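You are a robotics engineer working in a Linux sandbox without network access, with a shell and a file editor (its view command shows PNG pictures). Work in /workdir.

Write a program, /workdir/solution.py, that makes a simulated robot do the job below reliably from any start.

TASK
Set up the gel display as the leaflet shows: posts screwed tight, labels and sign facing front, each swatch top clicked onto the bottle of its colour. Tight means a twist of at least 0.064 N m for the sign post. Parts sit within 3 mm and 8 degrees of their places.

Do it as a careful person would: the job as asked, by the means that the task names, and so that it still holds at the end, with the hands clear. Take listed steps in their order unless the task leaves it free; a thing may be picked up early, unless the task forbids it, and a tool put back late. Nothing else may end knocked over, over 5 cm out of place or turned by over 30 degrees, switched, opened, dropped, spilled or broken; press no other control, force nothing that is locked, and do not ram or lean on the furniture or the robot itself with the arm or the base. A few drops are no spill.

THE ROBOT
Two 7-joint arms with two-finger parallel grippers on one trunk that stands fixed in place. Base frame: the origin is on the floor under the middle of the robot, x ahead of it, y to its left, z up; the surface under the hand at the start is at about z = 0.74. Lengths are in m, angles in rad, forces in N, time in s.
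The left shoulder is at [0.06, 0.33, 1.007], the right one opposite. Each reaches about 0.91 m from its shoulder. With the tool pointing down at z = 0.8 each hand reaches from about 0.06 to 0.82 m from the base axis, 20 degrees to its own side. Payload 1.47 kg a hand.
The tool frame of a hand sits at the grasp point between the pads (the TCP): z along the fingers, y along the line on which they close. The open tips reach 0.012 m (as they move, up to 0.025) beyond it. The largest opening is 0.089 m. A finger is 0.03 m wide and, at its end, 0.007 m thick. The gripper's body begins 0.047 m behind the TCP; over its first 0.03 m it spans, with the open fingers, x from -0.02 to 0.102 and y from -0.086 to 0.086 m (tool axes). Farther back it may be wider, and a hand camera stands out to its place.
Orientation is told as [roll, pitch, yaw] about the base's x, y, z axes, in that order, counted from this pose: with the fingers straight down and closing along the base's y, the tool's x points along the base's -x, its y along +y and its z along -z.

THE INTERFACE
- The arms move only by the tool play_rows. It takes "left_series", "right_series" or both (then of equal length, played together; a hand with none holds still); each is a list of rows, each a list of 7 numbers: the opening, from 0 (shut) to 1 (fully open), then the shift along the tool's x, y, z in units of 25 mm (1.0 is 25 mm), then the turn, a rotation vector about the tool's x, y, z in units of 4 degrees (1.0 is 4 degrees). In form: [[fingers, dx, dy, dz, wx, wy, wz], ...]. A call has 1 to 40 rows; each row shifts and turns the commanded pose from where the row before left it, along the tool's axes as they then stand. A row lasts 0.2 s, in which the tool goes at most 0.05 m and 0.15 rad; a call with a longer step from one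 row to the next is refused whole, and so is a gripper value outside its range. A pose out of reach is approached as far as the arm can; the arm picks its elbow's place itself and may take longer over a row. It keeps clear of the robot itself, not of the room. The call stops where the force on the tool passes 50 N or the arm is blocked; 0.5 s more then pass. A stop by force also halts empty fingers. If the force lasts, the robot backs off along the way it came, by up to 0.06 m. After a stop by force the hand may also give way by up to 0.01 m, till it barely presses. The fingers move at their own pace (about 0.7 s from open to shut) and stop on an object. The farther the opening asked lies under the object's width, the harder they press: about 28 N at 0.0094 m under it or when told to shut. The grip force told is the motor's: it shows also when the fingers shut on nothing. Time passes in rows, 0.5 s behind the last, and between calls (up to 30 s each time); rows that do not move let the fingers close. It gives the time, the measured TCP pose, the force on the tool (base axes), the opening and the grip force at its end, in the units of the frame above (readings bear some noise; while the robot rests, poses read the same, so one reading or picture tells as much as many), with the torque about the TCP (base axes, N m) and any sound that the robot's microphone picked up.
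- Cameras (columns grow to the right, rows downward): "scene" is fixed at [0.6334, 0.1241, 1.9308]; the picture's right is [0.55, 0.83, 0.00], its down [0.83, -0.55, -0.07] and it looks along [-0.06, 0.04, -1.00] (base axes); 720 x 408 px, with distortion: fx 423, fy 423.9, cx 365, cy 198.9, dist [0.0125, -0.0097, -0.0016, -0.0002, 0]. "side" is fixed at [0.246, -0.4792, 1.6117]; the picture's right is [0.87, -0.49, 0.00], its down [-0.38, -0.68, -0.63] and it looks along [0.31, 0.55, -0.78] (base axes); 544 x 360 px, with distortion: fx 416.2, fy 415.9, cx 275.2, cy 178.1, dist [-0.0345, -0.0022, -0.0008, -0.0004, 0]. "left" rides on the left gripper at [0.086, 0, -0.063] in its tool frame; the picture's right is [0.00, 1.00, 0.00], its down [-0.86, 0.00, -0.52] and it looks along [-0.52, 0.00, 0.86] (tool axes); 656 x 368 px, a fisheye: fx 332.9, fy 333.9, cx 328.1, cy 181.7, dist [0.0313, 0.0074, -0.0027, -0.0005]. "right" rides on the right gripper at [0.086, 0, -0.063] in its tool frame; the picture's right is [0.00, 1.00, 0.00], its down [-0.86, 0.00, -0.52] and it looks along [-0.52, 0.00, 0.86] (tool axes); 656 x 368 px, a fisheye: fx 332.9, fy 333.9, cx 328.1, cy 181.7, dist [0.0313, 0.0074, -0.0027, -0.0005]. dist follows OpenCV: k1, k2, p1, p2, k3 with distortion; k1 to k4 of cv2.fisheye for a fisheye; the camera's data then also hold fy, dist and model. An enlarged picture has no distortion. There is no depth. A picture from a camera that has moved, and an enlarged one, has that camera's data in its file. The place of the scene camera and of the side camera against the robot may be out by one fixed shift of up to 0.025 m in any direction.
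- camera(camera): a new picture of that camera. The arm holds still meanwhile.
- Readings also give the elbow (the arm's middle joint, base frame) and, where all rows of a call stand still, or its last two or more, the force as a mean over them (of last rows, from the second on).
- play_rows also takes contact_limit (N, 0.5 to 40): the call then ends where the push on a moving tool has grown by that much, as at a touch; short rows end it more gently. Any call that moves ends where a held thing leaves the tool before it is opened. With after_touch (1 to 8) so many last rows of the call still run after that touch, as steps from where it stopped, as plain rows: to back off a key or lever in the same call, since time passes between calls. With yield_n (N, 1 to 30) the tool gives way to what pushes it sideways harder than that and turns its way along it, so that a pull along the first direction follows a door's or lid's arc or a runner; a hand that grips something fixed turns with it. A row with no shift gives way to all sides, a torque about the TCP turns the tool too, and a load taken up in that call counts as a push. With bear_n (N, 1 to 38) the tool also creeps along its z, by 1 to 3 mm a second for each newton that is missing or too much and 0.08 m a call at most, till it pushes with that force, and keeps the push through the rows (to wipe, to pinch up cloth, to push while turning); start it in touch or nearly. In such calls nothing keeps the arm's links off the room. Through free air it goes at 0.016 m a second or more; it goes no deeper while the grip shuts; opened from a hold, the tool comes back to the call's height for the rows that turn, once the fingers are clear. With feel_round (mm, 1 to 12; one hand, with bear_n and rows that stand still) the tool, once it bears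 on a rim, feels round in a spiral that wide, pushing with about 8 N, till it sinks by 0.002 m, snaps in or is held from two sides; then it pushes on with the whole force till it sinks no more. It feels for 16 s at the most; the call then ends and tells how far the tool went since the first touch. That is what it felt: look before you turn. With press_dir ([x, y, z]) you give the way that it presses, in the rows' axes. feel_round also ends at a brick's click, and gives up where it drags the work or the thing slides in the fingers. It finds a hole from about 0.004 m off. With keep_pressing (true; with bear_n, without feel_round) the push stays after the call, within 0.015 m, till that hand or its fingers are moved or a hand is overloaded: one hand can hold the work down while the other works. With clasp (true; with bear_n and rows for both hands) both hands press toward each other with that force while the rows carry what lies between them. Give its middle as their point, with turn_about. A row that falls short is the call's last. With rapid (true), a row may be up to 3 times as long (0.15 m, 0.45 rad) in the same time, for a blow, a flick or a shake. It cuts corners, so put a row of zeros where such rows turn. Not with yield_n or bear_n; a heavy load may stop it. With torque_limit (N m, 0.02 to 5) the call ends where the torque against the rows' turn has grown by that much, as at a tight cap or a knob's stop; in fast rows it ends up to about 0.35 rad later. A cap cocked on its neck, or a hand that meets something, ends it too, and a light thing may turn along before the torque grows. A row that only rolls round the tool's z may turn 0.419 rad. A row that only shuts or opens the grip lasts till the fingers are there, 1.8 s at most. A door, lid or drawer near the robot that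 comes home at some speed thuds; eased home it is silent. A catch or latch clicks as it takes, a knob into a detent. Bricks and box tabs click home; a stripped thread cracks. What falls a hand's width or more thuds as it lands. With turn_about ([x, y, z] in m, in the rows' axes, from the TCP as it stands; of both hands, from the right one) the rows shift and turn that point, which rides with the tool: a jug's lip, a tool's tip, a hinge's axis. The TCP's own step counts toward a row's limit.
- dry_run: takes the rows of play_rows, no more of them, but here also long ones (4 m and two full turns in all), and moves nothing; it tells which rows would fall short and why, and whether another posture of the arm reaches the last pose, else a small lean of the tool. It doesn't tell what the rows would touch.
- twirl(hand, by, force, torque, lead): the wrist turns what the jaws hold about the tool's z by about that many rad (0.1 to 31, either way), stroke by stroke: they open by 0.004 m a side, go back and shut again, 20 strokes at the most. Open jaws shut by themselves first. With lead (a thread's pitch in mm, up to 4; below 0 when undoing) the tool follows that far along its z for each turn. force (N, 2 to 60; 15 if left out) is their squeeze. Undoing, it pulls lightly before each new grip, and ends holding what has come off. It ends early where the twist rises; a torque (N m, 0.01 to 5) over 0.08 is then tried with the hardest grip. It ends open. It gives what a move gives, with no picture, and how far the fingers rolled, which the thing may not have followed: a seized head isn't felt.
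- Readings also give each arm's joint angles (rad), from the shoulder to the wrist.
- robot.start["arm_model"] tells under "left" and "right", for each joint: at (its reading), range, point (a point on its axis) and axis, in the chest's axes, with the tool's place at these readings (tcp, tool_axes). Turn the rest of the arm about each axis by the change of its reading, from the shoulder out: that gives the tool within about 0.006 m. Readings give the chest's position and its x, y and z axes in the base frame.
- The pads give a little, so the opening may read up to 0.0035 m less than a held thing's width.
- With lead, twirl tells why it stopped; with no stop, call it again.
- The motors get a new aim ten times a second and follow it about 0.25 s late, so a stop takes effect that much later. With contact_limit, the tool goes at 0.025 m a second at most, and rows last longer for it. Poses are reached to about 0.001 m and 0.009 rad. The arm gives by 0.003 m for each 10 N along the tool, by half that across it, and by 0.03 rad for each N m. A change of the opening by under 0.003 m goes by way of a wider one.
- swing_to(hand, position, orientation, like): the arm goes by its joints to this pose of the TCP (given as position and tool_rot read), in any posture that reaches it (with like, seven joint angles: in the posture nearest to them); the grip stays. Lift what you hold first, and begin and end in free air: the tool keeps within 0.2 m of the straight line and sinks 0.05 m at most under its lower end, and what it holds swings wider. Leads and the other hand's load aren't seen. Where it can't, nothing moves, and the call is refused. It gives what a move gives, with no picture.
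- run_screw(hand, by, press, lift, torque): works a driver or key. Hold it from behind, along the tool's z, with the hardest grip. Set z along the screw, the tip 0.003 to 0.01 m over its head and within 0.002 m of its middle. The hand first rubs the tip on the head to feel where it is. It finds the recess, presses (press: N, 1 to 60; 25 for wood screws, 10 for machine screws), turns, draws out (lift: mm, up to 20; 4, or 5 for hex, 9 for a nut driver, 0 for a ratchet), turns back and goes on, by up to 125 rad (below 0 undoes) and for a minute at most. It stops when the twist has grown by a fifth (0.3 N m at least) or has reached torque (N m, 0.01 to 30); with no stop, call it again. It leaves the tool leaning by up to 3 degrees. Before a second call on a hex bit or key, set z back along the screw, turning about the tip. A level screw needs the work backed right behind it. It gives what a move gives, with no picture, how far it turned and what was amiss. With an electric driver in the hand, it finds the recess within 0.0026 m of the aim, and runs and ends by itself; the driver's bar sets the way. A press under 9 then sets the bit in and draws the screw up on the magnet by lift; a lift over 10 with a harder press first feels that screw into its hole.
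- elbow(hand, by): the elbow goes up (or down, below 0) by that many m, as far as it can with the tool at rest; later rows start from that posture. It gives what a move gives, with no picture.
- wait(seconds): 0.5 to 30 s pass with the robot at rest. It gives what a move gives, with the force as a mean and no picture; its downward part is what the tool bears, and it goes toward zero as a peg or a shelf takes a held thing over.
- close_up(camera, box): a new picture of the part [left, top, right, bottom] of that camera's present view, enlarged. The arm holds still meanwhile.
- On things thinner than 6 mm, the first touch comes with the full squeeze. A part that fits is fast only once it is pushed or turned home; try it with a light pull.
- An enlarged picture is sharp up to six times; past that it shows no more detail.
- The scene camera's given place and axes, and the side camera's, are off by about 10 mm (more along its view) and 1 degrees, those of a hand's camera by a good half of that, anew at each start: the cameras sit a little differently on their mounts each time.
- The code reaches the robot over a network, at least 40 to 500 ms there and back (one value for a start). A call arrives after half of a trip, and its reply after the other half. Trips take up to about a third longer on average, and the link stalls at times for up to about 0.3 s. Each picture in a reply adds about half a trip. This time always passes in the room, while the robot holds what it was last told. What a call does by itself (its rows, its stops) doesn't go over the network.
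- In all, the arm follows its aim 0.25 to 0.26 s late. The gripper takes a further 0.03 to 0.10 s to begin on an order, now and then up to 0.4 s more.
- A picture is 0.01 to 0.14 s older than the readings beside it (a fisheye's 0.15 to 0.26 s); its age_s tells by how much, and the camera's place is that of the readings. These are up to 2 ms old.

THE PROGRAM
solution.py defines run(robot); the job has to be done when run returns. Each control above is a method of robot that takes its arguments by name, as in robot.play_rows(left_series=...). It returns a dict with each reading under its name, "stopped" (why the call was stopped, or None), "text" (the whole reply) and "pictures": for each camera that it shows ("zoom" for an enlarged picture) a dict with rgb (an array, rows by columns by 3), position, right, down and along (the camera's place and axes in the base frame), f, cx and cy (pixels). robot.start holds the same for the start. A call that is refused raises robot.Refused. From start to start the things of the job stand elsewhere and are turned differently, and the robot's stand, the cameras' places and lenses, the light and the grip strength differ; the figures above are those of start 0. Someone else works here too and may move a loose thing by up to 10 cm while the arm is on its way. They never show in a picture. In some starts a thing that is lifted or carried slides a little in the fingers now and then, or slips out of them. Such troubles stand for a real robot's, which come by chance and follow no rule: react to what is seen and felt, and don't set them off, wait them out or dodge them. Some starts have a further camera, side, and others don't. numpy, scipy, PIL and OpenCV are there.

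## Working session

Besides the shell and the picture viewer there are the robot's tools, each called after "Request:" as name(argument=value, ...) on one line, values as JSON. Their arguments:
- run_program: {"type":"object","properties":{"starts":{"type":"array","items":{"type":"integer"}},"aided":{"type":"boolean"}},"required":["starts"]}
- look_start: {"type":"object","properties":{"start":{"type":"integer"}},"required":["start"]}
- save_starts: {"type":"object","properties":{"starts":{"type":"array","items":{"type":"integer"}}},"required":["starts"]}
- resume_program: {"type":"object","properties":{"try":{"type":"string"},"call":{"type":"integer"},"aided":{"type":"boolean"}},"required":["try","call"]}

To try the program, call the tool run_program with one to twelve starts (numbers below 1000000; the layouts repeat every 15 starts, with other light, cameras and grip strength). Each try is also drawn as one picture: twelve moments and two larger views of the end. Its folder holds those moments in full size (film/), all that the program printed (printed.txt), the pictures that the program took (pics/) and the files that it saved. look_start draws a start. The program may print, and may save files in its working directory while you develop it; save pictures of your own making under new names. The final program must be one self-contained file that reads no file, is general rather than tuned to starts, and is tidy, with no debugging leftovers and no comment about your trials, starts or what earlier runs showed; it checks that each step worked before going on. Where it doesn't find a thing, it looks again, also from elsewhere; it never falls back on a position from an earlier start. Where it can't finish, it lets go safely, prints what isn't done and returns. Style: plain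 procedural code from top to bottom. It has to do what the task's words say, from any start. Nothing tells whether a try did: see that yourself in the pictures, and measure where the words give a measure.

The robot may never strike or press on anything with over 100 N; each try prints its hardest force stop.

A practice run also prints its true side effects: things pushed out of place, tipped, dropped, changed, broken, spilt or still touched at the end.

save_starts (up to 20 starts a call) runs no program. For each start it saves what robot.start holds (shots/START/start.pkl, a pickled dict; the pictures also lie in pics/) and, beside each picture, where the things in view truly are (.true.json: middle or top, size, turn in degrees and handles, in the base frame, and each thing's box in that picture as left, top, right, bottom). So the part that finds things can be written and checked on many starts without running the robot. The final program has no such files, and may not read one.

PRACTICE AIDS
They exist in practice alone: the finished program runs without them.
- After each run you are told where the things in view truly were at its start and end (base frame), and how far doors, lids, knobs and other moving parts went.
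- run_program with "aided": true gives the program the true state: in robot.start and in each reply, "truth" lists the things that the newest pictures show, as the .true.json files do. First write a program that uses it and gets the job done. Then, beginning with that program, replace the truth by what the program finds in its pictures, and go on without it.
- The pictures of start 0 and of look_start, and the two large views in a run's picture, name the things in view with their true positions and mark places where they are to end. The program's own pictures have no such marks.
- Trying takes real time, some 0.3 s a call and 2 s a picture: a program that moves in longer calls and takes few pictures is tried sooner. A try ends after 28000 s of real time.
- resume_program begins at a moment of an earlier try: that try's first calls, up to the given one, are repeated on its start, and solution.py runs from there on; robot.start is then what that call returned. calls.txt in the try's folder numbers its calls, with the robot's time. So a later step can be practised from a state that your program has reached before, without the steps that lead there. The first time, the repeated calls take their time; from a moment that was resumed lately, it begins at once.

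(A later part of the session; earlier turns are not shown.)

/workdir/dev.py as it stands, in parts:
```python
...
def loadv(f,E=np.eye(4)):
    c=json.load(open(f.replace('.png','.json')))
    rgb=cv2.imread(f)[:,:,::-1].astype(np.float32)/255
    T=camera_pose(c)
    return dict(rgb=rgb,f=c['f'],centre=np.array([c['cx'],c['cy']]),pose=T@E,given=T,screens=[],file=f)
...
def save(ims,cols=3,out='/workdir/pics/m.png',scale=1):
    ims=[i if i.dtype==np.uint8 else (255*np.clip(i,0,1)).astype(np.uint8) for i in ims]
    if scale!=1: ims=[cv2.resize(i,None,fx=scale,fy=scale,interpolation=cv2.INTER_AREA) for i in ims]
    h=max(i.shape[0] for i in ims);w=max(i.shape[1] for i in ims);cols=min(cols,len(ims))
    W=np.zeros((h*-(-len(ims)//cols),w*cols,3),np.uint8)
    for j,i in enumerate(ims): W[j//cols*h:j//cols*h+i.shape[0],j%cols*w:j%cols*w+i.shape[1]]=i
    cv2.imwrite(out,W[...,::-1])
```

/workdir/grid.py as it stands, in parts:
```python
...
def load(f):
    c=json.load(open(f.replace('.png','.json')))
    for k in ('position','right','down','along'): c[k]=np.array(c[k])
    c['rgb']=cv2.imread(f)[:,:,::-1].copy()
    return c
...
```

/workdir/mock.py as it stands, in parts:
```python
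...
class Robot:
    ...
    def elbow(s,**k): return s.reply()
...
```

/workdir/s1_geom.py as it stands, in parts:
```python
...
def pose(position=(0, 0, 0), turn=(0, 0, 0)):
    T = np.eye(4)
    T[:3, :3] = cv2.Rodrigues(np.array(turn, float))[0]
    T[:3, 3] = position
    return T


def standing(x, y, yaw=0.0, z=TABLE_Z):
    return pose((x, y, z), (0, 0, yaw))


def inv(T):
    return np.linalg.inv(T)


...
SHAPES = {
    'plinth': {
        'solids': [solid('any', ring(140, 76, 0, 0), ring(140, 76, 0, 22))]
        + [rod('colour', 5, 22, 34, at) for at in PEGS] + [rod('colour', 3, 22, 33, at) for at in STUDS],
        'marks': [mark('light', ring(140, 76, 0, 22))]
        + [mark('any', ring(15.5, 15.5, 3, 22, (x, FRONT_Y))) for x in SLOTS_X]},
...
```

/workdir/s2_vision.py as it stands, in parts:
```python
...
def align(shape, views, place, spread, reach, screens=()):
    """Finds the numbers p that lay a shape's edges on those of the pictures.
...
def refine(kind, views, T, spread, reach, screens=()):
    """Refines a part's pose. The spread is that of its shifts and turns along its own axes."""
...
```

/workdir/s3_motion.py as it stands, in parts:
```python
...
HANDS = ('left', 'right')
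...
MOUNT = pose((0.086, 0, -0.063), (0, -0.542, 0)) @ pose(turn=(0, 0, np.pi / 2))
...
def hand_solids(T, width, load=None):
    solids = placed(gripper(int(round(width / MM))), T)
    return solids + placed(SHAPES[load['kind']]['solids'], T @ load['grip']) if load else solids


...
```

Request:
run_program(starts=[0,1,8,13], aided=true)

```text
start 0: the program ran to its end; ended at 234 s after 73 calls; force stops 0; side effects: none; picture: runs/015_start0/film.png
truly, at the start (base frame, m): display plinth middle [0.716, 0.171, 0.757], turned -173.0 degrees; display sign middle [0.795, -0.126, 0.777], turned -82.0 degrees; display riser middle [0.834, 0.529, 0.761], turned 106.0 degrees; red gel bottle middle [0.763, 0.357, 0.776], turned -90.0 degrees; orange gel bottle middle [0.527, 0.378, 0.776], turned -68.0 degrees; yellow gel bottle middle [0.726, 0.303, 0.776], turned -77.0 degrees; green gel bottle middle [0.739, 0.405, 0.776], turned -8.0 degrees; teal gel bottle middle [0.534, 0.223, 0.776], turned -94.0 degrees; blue gel bottle middle [0.681, 0.382, 0.776], turned -80.0 degrees; purple gel bottle middle [0.734, 0.488, 0.776], turned -92.0 degrees; pink gel bottle middle [0.674, 0.503, 0.776], turned -58.0 degrees; sign post middle [0.733, -0.09, 0.829], turned -82.0 degrees; sign post middle [0.746, -0.179, 0.829], turned -82.0 degrees; red swatch top middle [0.552, -0.122, 0.758], turned -108.0 degrees; orange swatch top middle [0.665, -0.291, 0.758], turned -58.0 degrees; yellow swatch top middle [0.66, -0.047, 0.758], turned 55.0 degrees
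truly, at the end (base frame, m): display plinth middle [0.716, 0.171, 0.757], turned -173.0 degrees; display sign middle [0.795, -0.126, 0.777], turned -82.0 degrees; display riser middle [0.834, 0.529, 0.761], turned 106.0 degrees; red gel bottle middle [0.763, 0.357, 0.776], turned -90.0 degrees; orange gel bottle middle [0.527, 0.378, 0.776], turned -68.0 degrees; yellow gel bottle middle [0.726, 0.303, 0.776], turned -77.0 degrees; green gel bottle middle [0.739, 0.405, 0.776], turned -8.0 degrees; teal gel bottle middle [0.534, 0.223, 0.776], turned -94.0 degrees; blue gel bottle middle [0.681, 0.382, 0.776], turned -80.0 degrees; purple gel bottle middle [0.734, 0.488, 0.776], turned -92.0 degrees; pink gel bottle middle [0.674, 0.503, 0.776], turned -58.0 degrees; sign post middle [0.733, -0.09, 0.829], turned -82.0 degrees; sign post middle [0.746, -0.179, 0.829], turned -82.0 degrees; red swatch top middle [0.552, -0.122, 0.758], turned -108.0 degrees; orange swatch top middle [0.665, -0.291, 0.758], turned -58.0 degrees; yellow swatch top middle [0.66, -0.047, 0.758], turned 55.0 degrees
4 -0.6  0.3] q [1.871 1.037 1.332 1.253]
l blue gel bot [0.68  0.365 0.848] tilt 0.00 roll 1.53 r 0.552 err [-0.9 -0.2 -0.4] q [ 2.353  0.59   1.119 -1.868]
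l pink gel bot [0.674 0.522 0.848] tilt 0.00 roll -1.79 r 0.574 err [-0.7 -0.2  0.8] q [1.894 1.063 1.407 1.3  ]
l pink gel bot [0.679 0.486 0.848] tilt 0.00 roll 1.79 r 0.569 err [-0.3  0.1 -0.5] q [ 2.356  0.62   1.162 -2.128]
l display rise [0.768 0.579 0.896] tilt 0.25 roll -0.95 r 0.626 err [ 0.8 -1.2 -0.1] q [2.065 1.051 1.255 0.606]
l display rise [0.766 0.439 0.994] tilt 0.25 roll 1.72 r 0.616 err [-1.5  1.7  0.6] q [ 1.742  1.155  1.464 -2.122]
elbow [-2.958, -0.766, 2.541, 1.042, 0.431, 1.192, -1.908] None
[-2.794, 1.148, 2.368, 2.402, -0.696, 1.71, 0.784]
r display plin [0.561 0.167 0.955] tilt 0.25 roll -2.20 r 0.595 err [ 2.4 -3.4 -1.7] q [ 0.901 -0.754  1.166 -1.866]
r display plin [0.553 0.221 0.901] tilt 0.25 roll -1.10 r 0.617 err [1.5 2.7 0.8] q [ 0.717 -0.71   1.141 -0.819]
r display plin [0.611 0.107 0.987] tilt 0.75 roll 0.03 r 0.491 err [-1.6  0.1  0.1] q [ 0.497 -0.668  0.246  0.511]
r display plin [0.631 0.083 0.836] tilt 0.50 roll 1.27 r 0.520 err [ 0.3 -0.1  1.1] q [ 0.244 -0.379  0.3    1.538]
r display plin [0.637 0.129 0.962] tilt 0.25 roll 2.10 r 0.627 err [-0.6 -2.2 -2.1] q [ 0.166 -0.147  1.134  2.159]
r red swatch t [ 0.535 -0.092  0.801] tilt 0.00 roll -1.50 r 0.457 err [-0.3  2.2  1. ] q [ 0.672 -0.466  0.803 -1.168]
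r red swatch t [ 0.59  -0.117  0.801] tilt 0.00 roll -0.28 r 0.496 err [ 1.  -2.9  0.6] q [ 0.436 -0.314  0.826 -0.077]
r red swatch t [ 0.548 -0.157  0.801] tilt 0.00 roll 1.76 r 0.443 err [-1.1  1.4 -1.3] q [ 0.096 -0.063  0.696  1.806]
r yellow swatc [ 0.646 -0.016  0.801] tilt 0.00 roll -1.51 r 0.590 err [0.2 1.6 1.6] q [ 0.637 -0.583  1.11  -1.215]
r yellow swatc [ 0.681 -0.005  0.801] tilt 0.00 roll 0.30 r 0.626 err [ 0.1 -0.6 -0.8] q [ 0.339 -0.316  1.197  0.424]
r yellow swatc [ 0.631 -0.09   0.801] tilt 0.00 roll 1.52 r 0.545 err [ 1.7 -0.3 -0.4] q [ 0.138 -0.119  0.895  1.59 ]
r display sign [ 0.714 -0.067  0.915] tilt 0.25 roll -1.96 r 0.585 err [-1.1 -0.4 -1. ] q [ 0.66  -0.585  0.998 -1.662]
r display sign [ 0.686 -0.172  0.903] tilt 0.00 roll -2.62 r 0.587 err [0.  1.  2.3] q [ 0.784 -0.56   1.285 -2.34 ]
r sign post0 [ 0.636 -0.075  0.942] tilt 0.25 roll -2.52 r 0.519 err [-2.  -1.2  0.9] q [ 0.887 -0.564  0.925 -2.171]
elbow [-0.01, 0.422, 0.511, 1.689, -0.307, 0.855, -2.323] None
[-1.126, -0.679, 0.152, 2.484, 0.098, 1.33, -0.098]
cpu 14

start 1: the program ran to its end; ended at 258 s after 74 calls; force stops 0; side effects: none; picture: runs/015_start1/film.png
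truly, at the start (base frame, m): display plinth middle [0.68, 0.199, 0.757], turned 178.0 degrees; display sign middle [0.868, -0.134, 0.777], turned -82.0 degrees; display riser middle [0.844, 0.455, 0.761], turned -107.0 degrees; red gel bottle middle [0.74, 0.48, 0.776], turned -75.0 degrees; orange gel bottle middle [0.667, 0.383, 0.776], turned -98.0 degrees; yellow gel bottle middle [0.732, 0.328, 0.776], turned -91.0 degrees; green gel bottle middle [0.649, 0.559, 0.776], turned -87.0 degrees; teal gel bottle middle [0.558, 0.322, 0.776], turned -82.0 degrees; blue gel bottle middle [0.742, 0.386, 0.776], turned -12.0 degrees; purple gel bottle middle [0.567, 0.399, 0.776], turned 44.0 degrees; pink gel bottle middle [0.699, 0.582, 0.776], turned -100.0 degrees; sign post middle [0.806, -0.097, 0.829], turned -82.0 degrees; sign post middle [0.819, -0.186, 0.829], turned -82.0 degrees; red swatch top middle [0.597, -0.083, 0.758], turned -96.0 degrees; orange swatch top middle [0.59, -0.201, 0.758], turned 157.0 degrees; yellow swatch top middle [0.703, -0.016, 0.758], turned -112.0 degrees
truly, at the end (base frame, m): display plinth middle [0.68, 0.199, 0.757], turned 178.0 degrees; display sign middle [0.868, -0.134, 0.777], turned -82.0 degrees; display riser middle [0.844, 0.455, 0.761], turned -107.0 degrees; red gel bottle middle [0.74, 0.48, 0.776], turned -75.0 degrees; orange gel bottle middle [0.667, 0.383, 0.776], turned -98.0 degrees; yellow gel bottle middle [0.732, 0.328, 0.776], turned -91.0 degrees; green gel bottle middle [0.649, 0.559, 0.776], turned -87.0 degrees; teal gel bottle middle [0.558, 0.322, 0.776], turned -82.0 degrees; blue gel bottle middle [0.742, 0.386, 0.776], turned -12.0 degrees; purple gel bottle middle [0.567, 0.399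, 0.776], turned 44.0 degrees; pink gel bottle middle [0.699, 0.582, 0.776], turned -100.0 degrees; sign post middle [0.806, -0.097, 0.829], turned -82.0 degrees; sign post middle [0.819, -0.186, 0.829], turned -82.0 degrees; red swatch top middle [0.597, -0.083, 0.758], turned -96.0 degrees; orange swatch top middle [0.59, -0.201, 0.758], turned 157.0 degrees; yellow swatch top middle [0.703, -0.016, 0.758], turned -112.0 degrees
r [-0.4  1.1 -0.1] q [1.929 1.063 1.442 1.367]
l blue gel bot [0.741 0.369 0.848] tilt 0.00 roll 1.54 r 0.613 err [-0.2  1.  -0.3] q [ 2.325  0.707  1.316 -1.827]
l pink gel bot [0.687 0.595 0.848] tilt 0.00 roll -1.54 r 0.611 err [-0.1 -1.   0.7] q [1.922 1.087 1.475 1.133]
l pink gel bot [0.695 0.565 0.848] tilt 0.00 roll 1.80 r 0.608 err [ 0.1  0.2 -0.4] q [ 2.288  0.73   1.302 -2.105]
l display rise [0.792 0.5   0.901] tilt 0.25 roll -1.22 r 0.627 err [-0.5 -0.1  0.6] q [1.97  1.134 1.318 0.88 ]
l display rise [0.782 0.41  0.901] tilt 0.50 roll 1.24 r 0.547 err [ 0.1 -0.2 -1.4] q [ 2.197  1.005  0.698 -1.796]
elbow [-2.885, -0.688, 2.691, 1.531, 0.456, 0.501, -1.522] None
[-2.777, 1.164, 2.367, 2.395, -0.709, 1.728, 0.792]
r display plin [0.52  0.178 0.95 ] tilt 0.25 roll -1.94 r 0.575 err [ 0.1 -0.9 -0.2] q [ 0.939 -0.75   1.115 -1.573]
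r display plin [0.5   0.246 0.896] tilt 0.25 roll -0.81 r 0.601 err [-1.   0.8  0.8] q [ 0.707 -0.7    1.059 -0.501]
r display plin [0.629 0.196 0.905] tilt 0.50 roll -0.47 r 0.595 err [ 1.   0.4 -0.7] q [ 0.62  -0.716  0.716 -0.126]
r display plin [0.681 0.034 0.894] tilt 0.25 roll 1.11 r 0.596 err [-0.9 -2.6 -1.3] q [ 0.382 -0.276  0.918  1.244]
r display plin [0.64  0.086 0.92 ] tilt 0.25 roll 2.25 r 0.594 err [0.3 1.  1. ] q [ 0.209 -0.152  0.96   2.332]
r red swatch t [ 0.582 -0.052  0.801] tilt 0.00 roll -1.50 r 0.517 err [-1.5  0.7  1.6] q [ 0.789 -0.644  0.972 -1.108]
r red swatch t [ 0.624 -0.061  0.801] tilt 0.00 roll 0.01 r 0.551 err [ 0.9 -0.  -1.3] q [ 0.482 -0.405  0.969  0.243]
r red swatch t [ 0.59  -0.118  0.801] tilt 0.00 roll 1.77 r 0.496 err [0.7 0.2 1.3] q [ 0.204 -0.143  0.796  1.862]
r yellow swatc [0.669 0.009 0.801] tilt 0.00 roll -1.25 r 0.622 err [-1.  -0.7 -0.6] q [ 0.634 -0.6    1.232 -1.007]
r yellow swatc [0.668 0.015 0.801] tilt 0.00 roll -0.98 r 0.624 err [ 0.5 -0.2  1. ] q [ 0.59  -0.559  1.241 -0.764]
r yellow swatc [ 0.694 -0.052  0.801] tilt 0.00 roll 1.78 r 0.618 err [ 0.5  1.3 -1.5] q [ 0.201 -0.185  1.129  1.854]
r display sign [ 0.78  -0.088  0.92 ] tilt 0.50 roll -1.71 r 0.583 err [ 0.1 -1.9  0.3] q [ 0.686 -0.792  0.744 -1.312]
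r display sign [ 0.712 -0.236  0.978] tilt 0.00 roll 2.51 r 0.622 err [ 0.3 -0.7 -1.5] q [ 0.052 -0.03   1.435  2.519]
r sign post0 [ 0.708 -0.086  0.942] tilt 0.25 roll -2.54 r 0.580 err [0.9 1.  0.4] q [ 0.883 -0.712  1.103 -2.192]
elbow [0.093, 0.656, 0.398, 1.311, -0.309, 0.984, -2.379] None
[-0.97, -0.677, 0.023, 2.484, 0.019, 1.333, -0.021]
cpu 4

start 8: the program ran to its end; ended at 234 s after 73 calls; force stops 0; side effects: none; picture: runs/015_start8/film.png
truly, at the start (base frame, m): display plinth middle [0.664, -0.119, 0.757], turned -7.0 degrees; display sign middle [0.794, -0.427, 0.777], turned -100.0 degrees; display riser middle [0.908, 0.276, 0.761], turned -12.0 degrees; red gel bottle middle [0.792, 0.163, 0.776], turned -81.0 degrees; orange gel bottle middle [0.514, 0.155, 0.776], turned -97.0 degrees; yellow gel bottle middle [0.774, 0.11, 0.776], turned -72.0 degrees; green gel bottle middle [0.505, 0.249, 0.776], turned -39.0 degrees; teal gel bottle middle [0.662, 0.132, 0.776], turned -125.0 degrees; blue gel bottle middle [0.709, 0.069, 0.776], turned -135.0 degrees; purple gel bottle middle [0.633, 0.284, 0.776], turned -124.0 degrees; pink gel bottle middle [0.711, 0.346, 0.776], turned 82.0 degrees; sign post middle [0.747, -0.374, 0.829], turned -100.0 degrees; sign post middle [0.732, -0.462, 0.829], turned -100.0 degrees; red swatch top middle [0.487, -0.336, 0.758], turned -97.0 degrees; orange swatch top middle [0.667, -0.45, 0.758], turned -93.0 degrees; yellow swatch top middle [0.667, -0.266, 0.758], turned -99.0 degrees
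truly, at the end (base frame, m): display plinth middle [0.664, -0.119, 0.757], turned -7.0 degrees; display sign middle [0.794, -0.427, 0.777], turned -100.0 degrees; display riser middle [0.908, 0.276, 0.761], turned -12.0 degrees; red gel bottle middle [0.792, 0.163, 0.776], turned -81.0 degrees; orange gel bottle middle [0.514, 0.155, 0.776], turned -97.0 degrees; yellow gel bottle middle [0.774, 0.11, 0.776], turned -72.0 degrees; green gel bottle middle [0.505, 0.249, 0.776], turned -39.0 degrees; teal gel bottle middle [0.662, 0.132, 0.776], turned -125.0 degrees; blue gel bottle middle [0.709, 0.069, 0.776], turned -135.0 degrees; purple gel bottle middle [0.633, 0.284, 0.776], turned -124.0 degrees; pink gel bottle middle [0.711, 0.346, 0.776], turned 82.0 degrees; sign post middle [0.747, -0.374, 0.829], turned -100.0 degrees; sign post middle [0.732, -0.462, 0.829], turned -100.0 degrees; red swatch top middle [0.487, -0.336, 0.758], turned -97.0 degrees; orange swatch top middle [0.667, -0.45, 0.758], turned -93.0 degrees; yellow swatch top middle [0.667, -0.266, 0.758], turned -99.0 degrees
6 1.293 1.583 1.894]
l blue gel bot [0.704 0.051 0.848] tilt 0.00 roll 1.01 r 0.631 err [ 0.7 -1.7  1. ] q [ 1.934  1.115  1.546 -1.321]
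l pink gel bot [0.712 0.366 0.848] tilt 0.00 roll -2.05 r 0.584 err [ 2.4 -0.2 -0.9] q [1.637 1.337 1.587 1.527]
l pink gel bot [0.715 0.329 0.848] tilt 0.00 roll 1.53 r 0.586 err [-1.3  0.3 -0.7] q [ 1.852  1.119  1.456 -2.012]
l display rise [0.837 0.331 0.891] tilt 0.50 roll -0.96 r 0.595 err [ 0.1 -0.3  0.3] q [1.791 1.504 1.073 0.422]
l display rise [0.795 0.194 0.888] tilt 0.25 roll 0.39 r 0.622 err [-0.1  0.2  0.4] q [ 1.813  1.255  1.328 -0.78 ]
elbow [-2.827, -0.923, 2.908, 0.984, 0.185, 1.004, -0.469] None
[-2.777, 1.161, 2.356, 2.395, -0.71, 1.723, 0.787]
r display plin [ 0.599 -0.047  0.992] tilt 0.00 roll -1.93 r 0.581 err [ 2.3 -0.8  0.3] q [ 0.934 -0.518  1.443 -1.646]
r display plin [0.585 0.029 0.905] tilt 0.00 roll -0.78 r 0.579 err [ 0.8 -0.  -0.2] q [ 0.717 -0.487  1.244 -0.517]
r display plin [ 0.7   -0.115  1.009] tilt 0.25 roll -0.01 r 0.585 err [-0.2  0.4  0.2] q [ 0.555 -0.339  1.107  0.162]
r display plin [ 0.714 -0.264  0.897] tilt 0.00 roll 0.80 r 0.597 err [-1.1 -0.7 -0.1] q [ 0.335 -0.241  1.215  0.925]
r display plin [ 0.638 -0.186  0.95 ] tilt 0.00 roll 1.99 r 0.553 err [ 1.3  0.4 -0.5] q [ 0.194 -0.084  1.197  2.044]
r red swatch t [ 0.478 -0.302  0.801] tilt 0.00 roll -2.00 r 0.345 err [-0.5 -0.9  0. ] q [ 0.344 -0.093  0.578 -1.932]
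r red swatch t [ 0.517 -0.32   0.801] tilt 0.00 roll -0.48 r 0.384 err [-0.1  0.3  0.3] q [ 0.22  -0.086  0.634 -0.424]
r red swatch t [ 0.496 -0.37   0.801] tilt 0.00 roll 1.48 r 0.364 err [-0.1  0.3 -0.7] q [ 0.033 -0.01   0.59   1.494]
r yellow swatc [ 0.647 -0.237  0.801] tilt 0.00 roll -1.77 r 0.520 err [-0.2  0.1  2. ] q [ 0.525 -0.415  0.895 -1.511]
r yellow swatc [ 0.703 -0.259  0.801] tilt 0.00 roll -0.51 r 0.572 err [-0.4  0.4 -1.3] q [ 0.288 -0.244  0.984 -0.386]
r yellow swatc [ 0.666 -0.3    0.801] tilt 0.00 roll 1.50 r 0.532 err [ 0.4 -0.2  0.9] q [-0.084  0.058  0.866  1.473]
r display sign [ 0.644 -0.318  0.978] tilt 0.00 roll -2.45 r 0.553 err [-0.9 -0.9 -0.1] q [ 0.489 -0.201  1.262 -2.321]
r display sign [ 0.704 -0.476  0.915] tilt 0.25 roll 1.98 r 0.542 err [-0.3  0.8 -0.6] q [-0.223  0.185  0.822  1.869]
r sign post0 [ 0.642 -0.359  0.942] tilt 0.25 roll 2.62 r 0.474 err [-0.2 -0.5  0.2] q [-0.297  0.089  0.745  2.555]
elbow [0.227, 0.232, -0.297, 1.918, 0.089, 0.745, 2.555] None
[0.009, -0.894, -0.648, 2.433, -0.494, 1.506, 0.538]
cpu 4

start 13: the program ran to its end; ended at 246 s after 76 calls; force stops 0; side effects: none; picture: runs/015_start13/film.png
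truly, at the start (base frame, m): display plinth middle [0.491, 0.022, 0.757], turned -172.0 degrees; display sign middle [0.795, -0.212, 0.777], turned -91.0 degrees; display riser middle [0.905, 0.254, 0.761], turned -1.0 degrees; red gel bottle middle [0.747, 0.378, 0.776], turned -72.0 degrees; orange gel bottle middle [0.528, 0.246, 0.776], turned -92.0 degrees; yellow gel bottle middle [0.705, 0.085, 0.776], turned 97.0 degrees; green gel bottle middle [0.548, 0.451, 0.776], turned 26.0 degrees; teal gel bottle middle [0.686, 0.186, 0.776], turned -65.0 degrees; blue gel bottle middle [0.697, 0.253, 0.776], turned -67.0 degrees; purple gel bottle middle [0.589, 0.312, 0.776], turned -95.0 degrees; pink gel bottle middle [0.581, 0.382, 0.776], turned -74.0 degrees; sign post middle [0.74, -0.166, 0.829], turned -91.0 degrees; sign post middle [0.739, -0.256, 0.829], turned -91.0 degrees; red swatch top middle [0.517, -0.264, 0.758], turned 30.0 degrees; orange swatch top middle [0.753, -0.388, 0.758], turned -74.0 degrees; yellow swatch top middle [0.623, -0.113, 0.758], turned -163.0 degrees
truly, at the end (base frame, m): display plinth middle [0.491, 0.022, 0.757], turned -172.0 degrees; display sign middle [0.795, -0.212, 0.777], turned -91.0 degrees; display riser middle [0.905, 0.254, 0.761], turned -1.0 degrees; red gel bottle middle [0.747, 0.378, 0.776], turned -72.0 degrees; orange gel bottle middle [0.528, 0.246, 0.776], turned -92.0 degrees; yellow gel bottle middle [0.705, 0.085, 0.776], turned 97.0 degrees; green gel bottle middle [0.548, 0.451, 0.776], turned 26.0 degrees; teal gel bottle middle [0.686, 0.186, 0.776], turned -65.0 degrees; blue gel bottle middle [0.697, 0.253, 0.776], turned -67.0 degrees; purple gel bottle middle [0.589, 0.312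, 0.776], turned -95.0 degrees; pink gel bottle middle [0.581, 0.382, 0.776], turned -74.0 degrees; sign post middle [0.74, -0.166, 0.829], turned -91.0 degrees; sign post middle [0.739, -0.256, 0.829], turned -91.0 degrees; red swatch top middle [0.517, -0.264, 0.758], turned 30.0 degrees; orange swatch top middle [0.753, -0.388, 0.758], turned -74.0 degrees; yellow swatch top middle [0.623, -0.113, 0.758], turned -163.0 degrees
 1.2] q [1.637 1.304 1.559 1.485]
l blue gel bot [0.691 0.235 0.848] tilt 0.00 roll 1.27 r 0.569 err [-0.  -0.8 -0.5] q [ 1.848  1.101  1.422 -1.778]
l pink gel bot [0.568 0.395 0.848] tilt 0.00 roll -1.79 r 0.445 err [0.5 0.5 0.5] q [1.506 1.3   1.536 1.016]
l pink gel bot [0.579 0.365 0.848] tilt 0.00 roll 1.53 r 0.453 err [0.1 0.4 0. ] q [ 1.726  1.035  1.253 -2.183]
l display rise [0.813 0.311 0.896] tilt 0.25 roll -0.97 r 0.628 err [-0.5  0.2  0.7] q [1.759 1.351 1.389 0.595]
l display rise [0.828 0.188 0.883] tilt 0.50 roll 0.66 r 0.599 err [ 0.9 -0.8 -0.9] q [ 1.791  1.435  1.023 -1.176]
elbow [-2.806, -0.888, 2.923, 1.178, 0.166, 0.59, -0.745] None
[-2.779, 1.171, 2.367, 2.405, -0.712, 1.724, 0.803]
r display plin [0.394 0.038 0.992] tilt 0.00 roll -1.93 r 0.481 err [0.4 0.7 3.2] q [ 1.157 -0.159  1.206 -1.808]
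r display plin [0.334 0.107 0.905] tilt 0.00 roll -0.71 r 0.463 err [ 0.4 -0.7 -0.5] q [ 0.942 -0.332  1.004 -0.48 ]
r display plin [0.512 0.052 1.009] tilt 0.25 roll 0.02 r 0.508 err [-1.2 -0.4 -0.3] q [ 0.761 -0.225  0.948  0.164]
r display plin [ 0.574 -0.112  0.897] tilt 0.00 roll 0.76 r 0.502 err [ 1.  -0.7  1.6] q [ 0.524 -0.232  1.021  0.913]
r display plin [ 0.517 -0.045  0.95 ] tilt 0.00 roll 1.95 r 0.500 err [-0.1  0.4 -1.1] q [ 0.442 -0.129  1.11   2.047]
r red swatch t [ 0.5   -0.234  0.801] tilt 0.00 roll -1.75 r 0.376 err [-0.5 -0.1  0.9] q [ 0.445 -0.157  0.621 -1.637]
r red swatch t [ 0.555 -0.259  0.801] tilt 0.00 roll -0.52 r 0.426 err [ 0.5  0.6 -0.5] q [ 0.257 -0.143  0.681 -0.419]
r red swatch t [ 0.512 -0.299  0.801] tilt 0.00 roll 1.49 r 0.380 err [-0.4 -0.1 -0.7] q [ 0.024 -0.012  0.607  1.494]
r yellow swatc [ 0.603 -0.084  0.801] tilt 0.00 roll -1.50 r 0.522 err [-0.1  0.6  1.4] q [ 0.531 -0.419  0.906 -1.244]
r yellow swatc [ 0.66  -0.116  0.801] tilt 0.00 roll -0.02 r 0.562 err [ 0.3 -0.4 -1.6] q [ 0.218 -0.18   0.944  0.075]
r yellow swatc [ 0.621 -0.148  0.801] tilt 0.00 roll 1.77 r 0.516 err [-0.1 -0.4  1.1] q [-0.059  0.045  0.827  1.733]
r display sign [ 0.708 -0.17   0.923] tilt 0.25 roll -2.51 r 0.550 err [ 0.   0.9 -1.5] q [ 0.539 -0.415  0.883 -2.271]
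r display sign [ 0.719 -0.281  0.915] tilt 0.25 roll 1.99 r 0.541 err [ 0.4  0.3 -0.4] q [-0.265  0.202  0.813  1.868]
r sign post0 [ 0.641 -0.161  0.942] tilt 0.25 roll -2.55 r 0.496 err [-0.4  0.1  0.6] q [ 0.517 -0.246  0.794 -2.384]
elbow [-0.178, 0.333, 0.517, 1.813, -0.246, 0.794, -2.384] None
[-1.257, -0.695, 0.248, 2.466, 0.155, 1.358, -0.168]
cpu 3
```

```bash
cd /workdir; ls runs | tail -4; ls runs/015*; cat runs/015*/printed.txt
```

```text
015_start0
015_start1
015_start13
015_start8
runs/015_start0:
calls.txt
film
film.png
log.pkl
pics
printed.txt
solution.py

runs/015_start1:
calls.txt
film
film.png
log.pkl
pics
printed.txt
solution.py

runs/015_start13:
calls.txt
film
film.png
log.pkl
pics
printed.txt
solution.py

runs/015_start8:
calls.txt
film
film.png
log.pkl
pics
printed.txt
solution.py
[-1.461, -0.737, 0.391, 2.461, 0.264, 1.388, -0.279]
[-1.457, -0.738, 0.384, 2.466, 0.265, 1.382, -0.281]
l display plin [0.705 0.214 0.907] tilt 0.00 roll -2.02 r 0.598 err [ 0.1 -0.  -0.2] q [1.925 0.963 1.499 1.606]
l display plin [0.628 0.324 0.901] tilt 0.25 roll -1.05 r 0.450 err [-0.8 -0.6  0.7] q [1.813 0.96  0.958 0.44 ]
l display plin [0.714 0.15  0.914] tilt 0.25 roll -0.03 r 0.558 err [2.1 0.7 1.1] q [ 2.142  0.813  1.023 -0.389]
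l display plin [0.612 0.136 0.835] tilt 0.25 roll 1.19 r 0.453 err [ 0.   1.  -1.2] q [ 2.367  0.635  0.586 -1.627]
l display plin [0.678 0.111 0.95 ] tilt 0.00 roll 1.72 r 0.610 err [-1.7 -0.4 -0.3] q [ 2.433  0.49   1.407 -1.948]
l red gel bott [0.745 0.368 0.848] tilt 0.00 roll -1.80 r 0.616 err [ 0.9  1.  -0.4] q [2.025 0.997 1.452 1.44 ]
l red gel bott [0.744 0.336 0.848] tilt 0.00 roll 1.27 r 0.615 err [ 0.6 -0.2 -0.1] q [ 2.367  0.675  1.306 -1.552]
l blue gel bot [0.666 0.394 0.848] tilt 0.00 roll -1.80 r 0.541 err [ 0.4 -0.6  0.3] q [1.871 1.037 1.332 1.253]
l blue gel bot [0.68  0.365 0.848] tilt 0.00 roll 1.53 r 0.552 err [-0.9 -0.2 -0.4] q [ 2.353  0.59   1.119 -1.868]
l pink gel bot [0.674 0.522 0.848] tilt 0.00 roll -1.79 r 0.574 err [-0.7 -0.2  0.8] q [1.894 1.063 1.407 1.3  ]
l pink gel bot [0.679 0.486 0.848] tilt 0.00 roll 1.79 r 0.569 err [-0.3  0.1 -0.5] q [ 2.356  0.62   1.162 -2.128]
l display rise [0.768 0.579 0.896] tilt 0.25 roll -0.95 r 0.626 err [ 0.8 -1.2 -0.1] q [2.065 1.051 1.255 0.606]
l display rise [0.766 0.439 0.994] tilt 0.25 roll 1.72 r 0.616 err [-1.5  1.7  0.6] q [ 1.742  1.155  1.464 -2.122]
elbow [-2.958, -0.766, 2.541, 1.042, 0.431, 1.192, -1.908] None
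[-2.794, 1.148, 2.368, 2.402, -0.696, 1.71, 0.784]
r display plin [0.561 0.167 0.955] tilt 0.25 roll -2.20 r 0.595 err [ 2.4 -3.4 -1.7] q [ 0.901 -0.754  1.166 -1.866]
r display plin [0.553 0.221 0.901] tilt 0.25 roll -1.10 r 0.617 err [1.5 2.7 0.8] q [ 0.717 -0.71   1.141 -0.819]
r display plin [0.611 0.107 0.987] tilt 0.75 roll 0.03 r 0.491 err [-1.6  0.1  0.1] q [ 0.497 -0.668  0.246  0.511]
r display plin [0.631 0.083 0.836] tilt 0.50 roll 1.27 r 0.520 err [ 0.3 -0.1  1.1] q [ 0.244 -0.379  0.3    1.538]
r display plin [0.637 0.129 0.962] tilt 0.25 roll 2.10 r 0.627 err [-0.6 -2.2 -2.1] q [ 0.166 -0.147  1.134  2.159]
r red swatch t [ 0.535 -0.092  0.801] tilt 0.00 roll -1.50 r 0.457 err [-0.3  2.2  1. ] q [ 0.672 -0.466  0.803 -1.168]
r red swatch t [ 0.59  -0.117  0.801] tilt 0.00 roll -0.28 r 0.496 err [ 1.  -2.9  0.6] q [ 0.436 -0.314  0.826 -0.077]
r red swatch t [ 0.548 -0.157  0.801] tilt 0.00 roll 1.76 r 0.443 err [-1.1  1.4 -1.3] q [ 0.096 -0.063  0.696  1.806]
r yellow swatc [ 0.646 -0.016  0.801] tilt 0.00 roll -1.51 r 0.590 err [0.2 1.6 1.6] q [ 0.637 -0.583  1.11  -1.215]
r yellow swatc [ 0.681 -0.005  0.801] tilt 0.00 roll 0.30 r 0.626 err [ 0.1 -0.6 -0.8] q [ 0.339 -0.316  1.197  0.424]
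r yellow swatc [ 0.631 -0.09   0.801] tilt 0.00 roll 1.52 r 0.545 err [ 1.7 -0.3 -0.4] q [ 0.138 -0.119  0.895  1.59 ]
r display sign [ 0.714 -0.067  0.915] tilt 0.25 roll -1.96 r 0.585 err [-1.1 -0.4 -1. ] q [ 0.66  -0.585  0.998 -1.662]
r display sign [ 0.686 -0.172  0.903] tilt 0.00 roll -2.62 r 0.587 err [0.  1.  2.3] q [ 0.784 -0.56   1.285 -2.34 ]
r sign post0 [ 0.636 -0.075  0.942] tilt 0.25 roll -2.52 r 0.519 err [-2.  -1.2  0.9] q [ 0.887 -0.564  0.925 -2.171]
elbow [-0.01, 0.422, 0.511, 1.689, -0.307, 0.855, -2.323] None
[-1.126, -0.679, 0.152, 2.484, 0.098, 1.33, -0.098]
cpu 14
[-1.461, -0.737, 0.391, 2.461, 0.264, 1.388, -0.283]
[-1.459, -0.74, 0.389, 2.464, 0.265, 1.384, -0.281]
l display plin [0.672 0.243 0.907] tilt 0.00 roll -2.01 r 0.561 err [ 0.4  1.8 -1. ] q [1.871 0.935 1.429 1.527]
l display plin [0.742 0.344 0.905] tilt 0.00 roll -0.81 r 0.624 err [0.  0.1 1. ] q [2.082 0.869 1.511 0.503]
l display plin [0.714 0.186 1.009] tilt 0.25 roll -0.01 r 0.579 err [-1.6 -0.2  0.1] q [ 2.091  0.696  1.21  -0.342]
l display plin [0.653 0.049 0.897] tilt 0.00 roll 0.81 r 0.596 err [0.  0.3 1. ] q [ 2.334  0.602  1.306 -1.103]
l display plin [0.626 0.153 0.95 ] tilt 0.00 roll 1.98 r 0.550 err [ 0.   0.4 -1.2] q [ 2.409  0.37   1.244 -2.208]
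l red gel bott [0.736 0.497 0.848] tilt 0.00 roll -1.80 r 0.626 err [ 0.3 -1.1 -0.7] q [1.957 1.079 1.494 1.442]
l red gel bott [0.728 0.461 0.848] tilt 0.00 roll 1.54 r 0.611 err [ 1.  -0.3  0.4] q [ 2.29   0.74   1.333 -1.836]
l blue gel bot [0.727 0.398 0.848] tilt 0.00 roll -1.80 r 0.601 err [-0.4  1.1 -0.1] q [1.929 1.063 1.442 1.367]
l blue gel bot [0.741 0.369 0.848] tilt 0.00 roll 1.54 r 0.613 err [-0.2  1.  -0.3] q [ 2.325  0.707  1.316 -1.827]
l pink gel bot [0.687 0.595 0.848] tilt 0.00 roll -1.54 r 0.611 err [-0.1 -1.   0.7] q [1.922 1.087 1.475 1.133]
l pink gel bot [0.695 0.565 0.848] tilt 0.00 roll 1.80 r 0.608 err [ 0.1  0.2 -0.4] q [ 2.288  0.73   1.302 -2.105]
l display rise [0.792 0.5   0.901] tilt 0.25 roll -1.22 r 0.627 err [-0.5 -0.1  0.6] q [1.97  1.134 1.318 0.88 ]
l display rise [0.782 0.41  0.901] tilt 0.50 roll 1.24 r 0.547 err [ 0.1 -0.2 -1.4] q [ 2.197  1.005  0.698 -1.796]
elbow [-2.885, -0.688, 2.691, 1.531, 0.456, 0.501, -1.522] None
[-2.777, 1.164, 2.367, 2.395, -0.709, 1.728, 0.792]
r display plin [0.52  0.178 0.95 ] tilt 0.25 roll -1.94 r 0.575 err [ 0.1 -0.9 -0.2] q [ 0.939 -0.75   1.115 -1.573]
r display plin [0.5   0.246 0.896] tilt 0.25 roll -0.81 r 0.601 err [-1.   0.8  0.8] q [ 0.707 -0.7    1.059 -0.501]
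r display plin [0.629 0.196 0.905] tilt 0.50 roll -0.47 r 0.595 err [ 1.   0.4 -0.7] q [ 0.62  -0.716  0.716 -0.126]
r display plin [0.681 0.034 0.894] tilt 0.25 roll 1.11 r 0.596 err [-0.9 -2.6 -1.3] q [ 0.382 -0.276  0.918  1.244]
r display plin [0.64  0.086 0.92 ] tilt 0.25 roll 2.25 r 0.594 err [0.3 1.  1. ] q [ 0.209 -0.152  0.96   2.332]
r red swatch t [ 0.582 -0.052  0.801] tilt 0.00 roll -1.50 r 0.517 err [-1.5  0.7  1.6] q [ 0.789 -0.644  0.972 -1.108]
r red swatch t [ 0.624 -0.061  0.801] tilt 0.00 roll 0.01 r 0.551 err [ 0.9 -0.  -1.3] q [ 0.482 -0.405  0.969  0.243]
r red swatch t [ 0.59  -0.118  0.801] tilt 0.00 roll 1.77 r 0.496 err [0.7 0.2 1.3] q [ 0.204 -0.143  0.796  1.862]
r yellow swatc [0.669 0.009 0.801] tilt 0.00 roll -1.25 r 0.622 err [-1.  -0.7 -0.6] q [ 0.634 -0.6    1.232 -1.007]
r yellow swatc [0.668 0.015 0.801] tilt 0.00 roll -0.98 r 0.624 err [ 0.5 -0.2  1. ] q [ 0.59  -0.559  1.241 -0.764]
r yellow swatc [ 0.694 -0.052  0.801] tilt 0.00 roll 1.78 r 0.618 err [ 0.5  1.3 -1.5] q [ 0.201 -0.185  1.129  1.854]
r display sign [ 0.78  -0.088  0.92 ] tilt 0.50 roll -1.71 r 0.583 err [ 0.1 -1.9  0.3] q [ 0.686 -0.792  0.744 -1.312]
r display sign [ 0.712 -0.236  0.978] tilt 0.00 roll 2.51 r 0.622 err [ 0.3 -0.7 -1.5] q [ 0.052 -0.03   1.435  2.519]
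r sign post0 [ 0.708 -0.086  0.942] tilt 0.25 roll -2.54 r 0.580 err [0.9 1.  0.4] q [ 0.883 -0.712  1.103 -2.192]
elbow [0.093, 0.656, 0.398, 1.311, -0.309, 0.984, -2.379] None
[-0.97, -0.677, 0.023, 2.484, 0.019, 1.333, -0.021]
cpu 4
[-1.459, -0.74, 0.391, 2.463, 0.264, 1.384, -0.274]
[-1.457, -0.744, 0.391, 2.466, 0.264, 1.382, -0.276]
l display plin [0.481 0.067 0.907] tilt 0.00 roll -2.02 r 0.446 err [-1.8  0.7 -0.4] q [1.393 1.19  1.609 1.248]
l display plin [0.582 0.157 0.905] tilt 0.00 roll -0.74 r 0.496 err [1.2 0.  0.3] q [1.576 1.096 1.497 0.094]
l display plin [0.525 0.01  1.009] tilt 0.25 roll 0.02 r 0.484 err [-1.   0.4  0.5] q [ 1.417  1.058  1.351 -0.658]
l display plin [ 0.499 -0.058  0.839] tilt 0.00 roll 0.94 r 0.516 err [-0.3 -0.3 -1.9] q [ 1.881  1.018  1.265 -1.513]
l display plin [ 0.424 -0.003  0.95 ] tilt 0.00 roll 2.22 r 0.459 err [0.3 0.  1.2] q [ 1.632  0.609  1.234 -2.665]
l red gel bott [0.731 0.39  0.848] tilt 0.00 roll -1.80 r 0.604 err [-1.1  0.4  1.7] q [1.698 1.293 1.574 1.337]
l red gel bott [0.747 0.361 0.848] tilt 0.00 roll 1.54 r 0.618 err [ 0.2  1.1 -1. ] q [ 1.906  1.107  1.496 -1.915]
l blue gel bot [0.687 0.267 0.848] tilt 0.00 roll -2.06 r 0.561 err [-0.1  0.3  1.2] q [1.637 1.304 1.559 1.485]
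l blue gel bot [0.691 0.235 0.848] tilt 0.00 roll 1.27 r 0.569 err [-0.  -0.8 -0.5] q [ 1.848  1.101  1.422 -1.778]
l pink gel bot [0.568 0.395 0.848] tilt 0.00 roll -1.79 r 0.445 err [0.5 0.5 0.5] q [1.506 1.3   1.536 1.016]
l pink gel bot [0.579 0.365 0.848] tilt 0.00 roll 1.53 r 0.453 err [0.1 0.4 0. ] q [ 1.726  1.035  1.253 -2.183]
l display rise [0.813 0.311 0.896] tilt 0.25 roll -0.97 r 0.628 err [-0.5  0.2  0.7] q [1.759 1.351 1.389 0.595]
l display rise [0.828 0.188 0.883] tilt 0.50 roll 0.66 r 0.599 err [ 0.9 -0.8 -0.9] q [ 1.791  1.435  1.023 -1.176]
elbow [-2.806, -0.888, 2.923, 1.178, 0.166, 0.59, -0.745] None
[-2.779, 1.171, 2.367, 2.405, -0.712, 1.724, 0.803]
r display plin [0.394 0.038 0.992] tilt 0.00 roll -1.93 r 0.481 err [0.4 0.7 3.2] q [ 1.157 -0.159  1.206 -1.808]
r display plin [0.334 0.107 0.905] tilt 0.00 roll -0.71 r 0.463 err [ 0.4 -0.7 -0.5] q [ 0.942 -0.332  1.004 -0.48 ]
r display plin [0.512 0.052 1.009] tilt 0.25 roll 0.02 r 0.508 err [-1.2 -0.4 -0.3] q [ 0.761 -0.225  0.948  0.164]
r display plin [ 0.574 -0.112  0.897] tilt 0.00 roll 0.76 r 0.502 err [ 1.  -0.7  1.6] q [ 0.524 -0.232  1.021  0.913]
r display plin [ 0.517 -0.045  0.95 ] tilt 0.00 roll 1.95 r 0.500 err [-0.1  0.4 -1.1] q [ 0.442 -0.129  1.11   2.047]
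r red swatch t [ 0.5   -0.234  0.801] tilt 0.00 roll -1.75 r 0.376 err [-0.5 -0.1  0.9] q [ 0.445 -0.157  0.621 -1.637]
r red swatch t [ 0.555 -0.259  0.801] tilt 0.00 roll -0.52 r 0.426 err [ 0.5  0.6 -0.5] q [ 0.257 -0.143  0.681 -0.419]
r red swatch t [ 0.512 -0.299  0.801] tilt 0.00 roll 1.49 r 0.380 err [-0.4 -0.1 -0.7] q [ 0.024 -0.012  0.607  1.494]
r yellow swatc [ 0.603 -0.084  0.801] tilt 0.00 roll -1.50 r 0.522 err [-0.1  0.6  1.4] q [ 0.531 -0.419  0.906 -1.244]
r yellow swatc [ 0.66  -0.116  0.801] tilt 0.00 roll -0.02 r 0.562 err [ 0.3 -0.4 -1.6] q [ 0.218 -0.18   0.944  0.075]
r yellow swatc [ 0.621 -0.148  0.801] tilt 0.00 roll 1.77 r 0.516 err [-0.1 -0.4  1.1] q [-0.059  0.045  0.827  1.733]
r display sign [ 0.708 -0.17   0.923] tilt 0.25 roll -2.51 r 0.550 err [ 0.   0.9 -1.5] q [ 0.539 -0.415  0.883 -2.271]
r display sign [ 0.719 -0.281  0.915] tilt 0.25 roll 1.99 r 0.541 err [ 0.4  0.3 -0.4] q [-0.265  0.202  0.813  1.868]
r sign post0 [ 0.641 -0.161  0.942] tilt 0.25 roll -2.55 r 0.496 err [-0.4  0.1  0.6] q [ 0.517 -0.246  0.794 -2.384]
elbow [-0.178, 0.333, 0.517, 1.813, -0.246, 0.794, -2.384] None
[-1.257, -0.695, 0.248, 2.466, 0.155, 1.358, -0.168]
cpu 3
[-1.461, -0.74, 0.391, 2.464, 0.264, 1.382, -0.281]
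[-1.463, -0.74, 0.391, 2.464, 0.269, 1.384, -0.286]
l display plin [ 0.588 -0.091  0.907] tilt 0.00 roll -2.11 r 0.617 err [ 0.4 -0.6  0.3] q [1.719 1.203 1.648 1.707]
l display plin [0.674 0.045 0.905] tilt 0.00 roll -1.36 r 0.618 err [-1.4  0.4  0.2] q [1.768 1.161 1.63  0.96 ]
l display plin [ 0.717 -0.04   0.995] tilt 0.50 roll 0.14 r 0.595 err [ 0.5  0.1 -0.3] q [ 1.803  1.312  1.18  -0.635]
l display plin [ 0.584 -0.141  0.841] tilt 0.25 roll 1.46 r 0.573 err [ 1.1 -1.6  0.2] q [ 1.977  1.154  1.089 -1.977]
l display plin [ 0.523 -0.084  1.052] tilt 0.00 roll 1.99 r 0.618 err [0.3 0.8 0.5] q [ 1.895  0.819  1.756 -2.332]
l red gel bott [0.766 0.167 0.856] tilt 0.25 roll -1.82 r 0.594 err [ 0.1 -0.9  1.2] q [1.716 1.415 1.314 1.318]
l red gel bott [0.723 0.1   0.848] tilt 0.00 roll 0.15 r 0.632 err [0.7 0.6 0.8] q [ 1.847  1.19   1.571 -0.478]
l blue gel bot [0.699 0.083 0.848] tilt 0.00 roll -2.33 r 0.615 err [-0.4  1.3 -0. ] q [1.716 1.293 1.583 1.894]
l blue gel bot [0.704 0.051 0.848] tilt 0.00 roll 1.01 r 0.631 err [ 0.7 -1.7  1. ] q [ 1.934  1.115  1.546 -1.321]
l pink gel bot [0.712 0.366 0.848] tilt 0.00 roll -2.05 r 0.584 err [ 2.4 -0.2 -0.9] q [1.637 1.337 1.587 1.527]
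l pink gel bot [0.715 0.329 0.848] tilt 0.00 roll 1.53 r 0.586 err [-1.3  0.3 -0.7] q [ 1.852  1.119  1.456 -2.012]
l display rise [0.837 0.331 0.891] tilt 0.50 roll -0.96 r 0.595 err [ 0.1 -0.3  0.3] q [1.791 1.504 1.073 0.422]
l display rise [0.795 0.194 0.888] tilt 0.25 roll 0.39 r 0.622 err [-0.1  0.2  0.4] q [ 1.813  1.255  1.328 -0.78 ]
elbow [-2.827, -0.923, 2.908, 0.984, 0.185, 1.004, -0.469] None
[-2.777, 1.161, 2.356, 2.395, -0.71, 1.723, 0.787]
r display plin [ 0.599 -0.047  0.992] tilt 0.00 roll -1.93 r 0.581 err [ 2.3 -0.8  0.3] q [ 0.934 -0.518  1.443 -1.646]
r display plin [0.585 0.029 0.905] tilt 0.00 roll -0.78 r 0.579 err [ 0.8 -0.  -0.2] q [ 0.717 -0.487  1.244 -0.517]
r display plin [ 0.7   -0.115  1.009] tilt 0.25 roll -0.01 r 0.585 err [-0.2  0.4  0.2] q [ 0.555 -0.339  1.107  0.162]
r display plin [ 0.714 -0.264  0.897] tilt 0.00 roll 0.80 r 0.597 err [-1.1 -0.7 -0.1] q [ 0.335 -0.241  1.215  0.925]
r display plin [ 0.638 -0.186  0.95 ] tilt 0.00 roll 1.99 r 0.553 err [ 1.3  0.4 -0.5] q [ 0.194 -0.084  1.197  2.044]
r red swatch t [ 0.478 -0.302  0.801] tilt 0.00 roll -2.00 r 0.345 err [-0.5 -0.9  0. ] q [ 0.344 -0.093  0.578 -1.932]
r red swatch t [ 0.517 -0.32   0.801] tilt 0.00 roll -0.48 r 0.384 err [-0.1  0.3  0.3] q [ 0.22  -0.086  0.634 -0.424]
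r red swatch t [ 0.496 -0.37   0.801] tilt 0.00 roll 1.48 r 0.364 err [-0.1  0.3 -0.7] q [ 0.033 -0.01   0.59   1.494]
r yellow swatc [ 0.647 -0.237  0.801] tilt 0.00 roll -1.77 r 0.520 err [-0.2  0.1  2. ] q [ 0.525 -0.415  0.895 -1.511]
r yellow swatc [ 0.703 -0.259  0.801] tilt 0.00 roll -0.51 r 0.572 err [-0.4  0.4 -1.3] q [ 0.288 -0.244  0.984 -0.386]
r yellow swatc [ 0.666 -0.3    0.801] tilt 0.00 roll 1.50 r 0.532 err [ 0.4 -0.2  0.9] q [-0.084  0.058  0.866  1.473]
r display sign [ 0.644 -0.318  0.978] tilt 0.00 roll -2.45 r 0.553 err [-0.9 -0.9 -0.1] q [ 0.489 -0.201  1.262 -2.321]
r display sign [ 0.704 -0.476  0.915] tilt 0.25 roll 1.98 r 0.542 err [-0.3  0.8 -0.6] q [-0.223  0.185  0.822  1.869]
r sign post0 [ 0.642 -0.359  0.942] tilt 0.25 roll 2.62 r 0.474 err [-0.2 -0.5  0.2] q [-0.297  0.089  0.745  2.555]
elbow [0.227, 0.232, -0.297, 1.918, 0.089, 0.745, 2.555] None
[0.009, -0.894, -0.648, 2.433, -0.494, 1.506, 0.538]
cpu 4
```

```bash
cd /workdir
cat >> dev.py <<'E'
for _f in ('s3_motion.py',): exec(open('/workdir/'+_f).read())
def loadrun(d):
    L=pickle.load(open(d+'/log.pkl','rb'));fs=sorted(glob.glob(d+'/pics/*zoom.png'),key=lambda f:int(os.path.basename(f).split('_')[0]))
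    assert len(L)==len(fs),(len(L),len(fs))
    V=[]
    for l,f in zip(L,fs):
        v=loadv(f);v.update(l)
        if l['camera'] in HANDS:
            a=l['arms'][l['camera']];v['tool']=v['given']@inv(MOUNT);v['pose']=v['given']@a['error']
            v['screens']=hand_solids(v['tool'],a['width'])[2:]
        V.append(v)
    return V
def tpose(t): return standing(t['centre'][0], t['centre'][1], np.radians(t['yaw']), t['foot_top_z'][0])
def devcal(V,hand,T0,screens=()):
    W=[v for v in V if v['camera']==hand and v['tag']=='display plinth']
    def place(p,v): return inv(v['given']@pose(p[:3],p[3:6]))@T0@standing(p[6],p[7],p[8],0)
    p,s=align(SHAPES['plinth'],W,place,[.006]*3+[.012]*3+[.02,.02,.1],0.015,screens)
    E=pose(p[:3],p[3:6])
    for v in V:
        if v['camera']==hand: v['pose']=v['given']@E
    return p,s,T0@standing(p[6],p[7],p[8],0),W
E
cat > t3.py <<'E'
from dev import *
for r in (0,1,8,13):
    V=loadrun(f'runs/015_start{r}');T0=tpose(V[0]['truth']['display plinth'])
    for h in HANDS:
        p,s,T,W=devcal(V,h,T0)
        res=[np.round((refine('plinth',[v],T,[.01,.01,0,0,0,.1],0.003)[0]-T)[:2,3]*1000,2) for v in W]
        print(r,h,p*1000,round(s,2),np.abs(res).max())
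print([(v['rgb'].shape,round(v['f'])) for v in V[:12]])
save([v['rgb'] for v in loadrun('runs/015_start0')[:6]],3,scale=0.8)
E
python3 t3.py
```

```text
0 left [ 2.018 -5.943 -3.448 -6.233  1.602  0.     0.051 -1.359  0.659] 0.95 0.4
0 right [-6.093 -1.766  1.235 -1.17  -1.551 -0.632 -0.368 -0.962  2.129] 0.96 0.36
1 left [ 2.826  3.476  4.601  7.147 11.108 -0.365  0.875  1.127 -0.387] 0.93 0.59
1 right [-3.314 -4.83  22.811  2.064  1.086 -7.266  1.221  1.114  1.59 ] 0.91 0.5
8 left [ 0.347 -3.489 -1.099 -1.747 -9.789 -3.78   0.085  0.978 -4.703] 0.93 0.74
8 right [-2.911 -3.848  7.715 -1.914 -0.556  1.687  0.668  1.186 -1.691] 0.95 0.51
13 left [ 2.167 -1.576  3.495 -3.956 -6.784 -0.928  0.379 -1.013  3.715] 0.97 0.48
13 right [ 2.869  1.409  4.775 -6.771  2.985 -4.939 -0.497 -1.197  5.125] 0.97 0.36
[((411, 720, 3), 783), ((411, 720, 3), 780), ((411, 720, 3), 784), ((411, 720, 3), 781), ((411, 720, 3), 783), ((411, 720, 3), 779), ((656, 656, 3), 415), ((656, 656, 3), 536), ((656, 656, 3), 621), ((656, 656, 3), 345), ((656, 656, 3), 624), ((656, 656, 3), 1137)]
```

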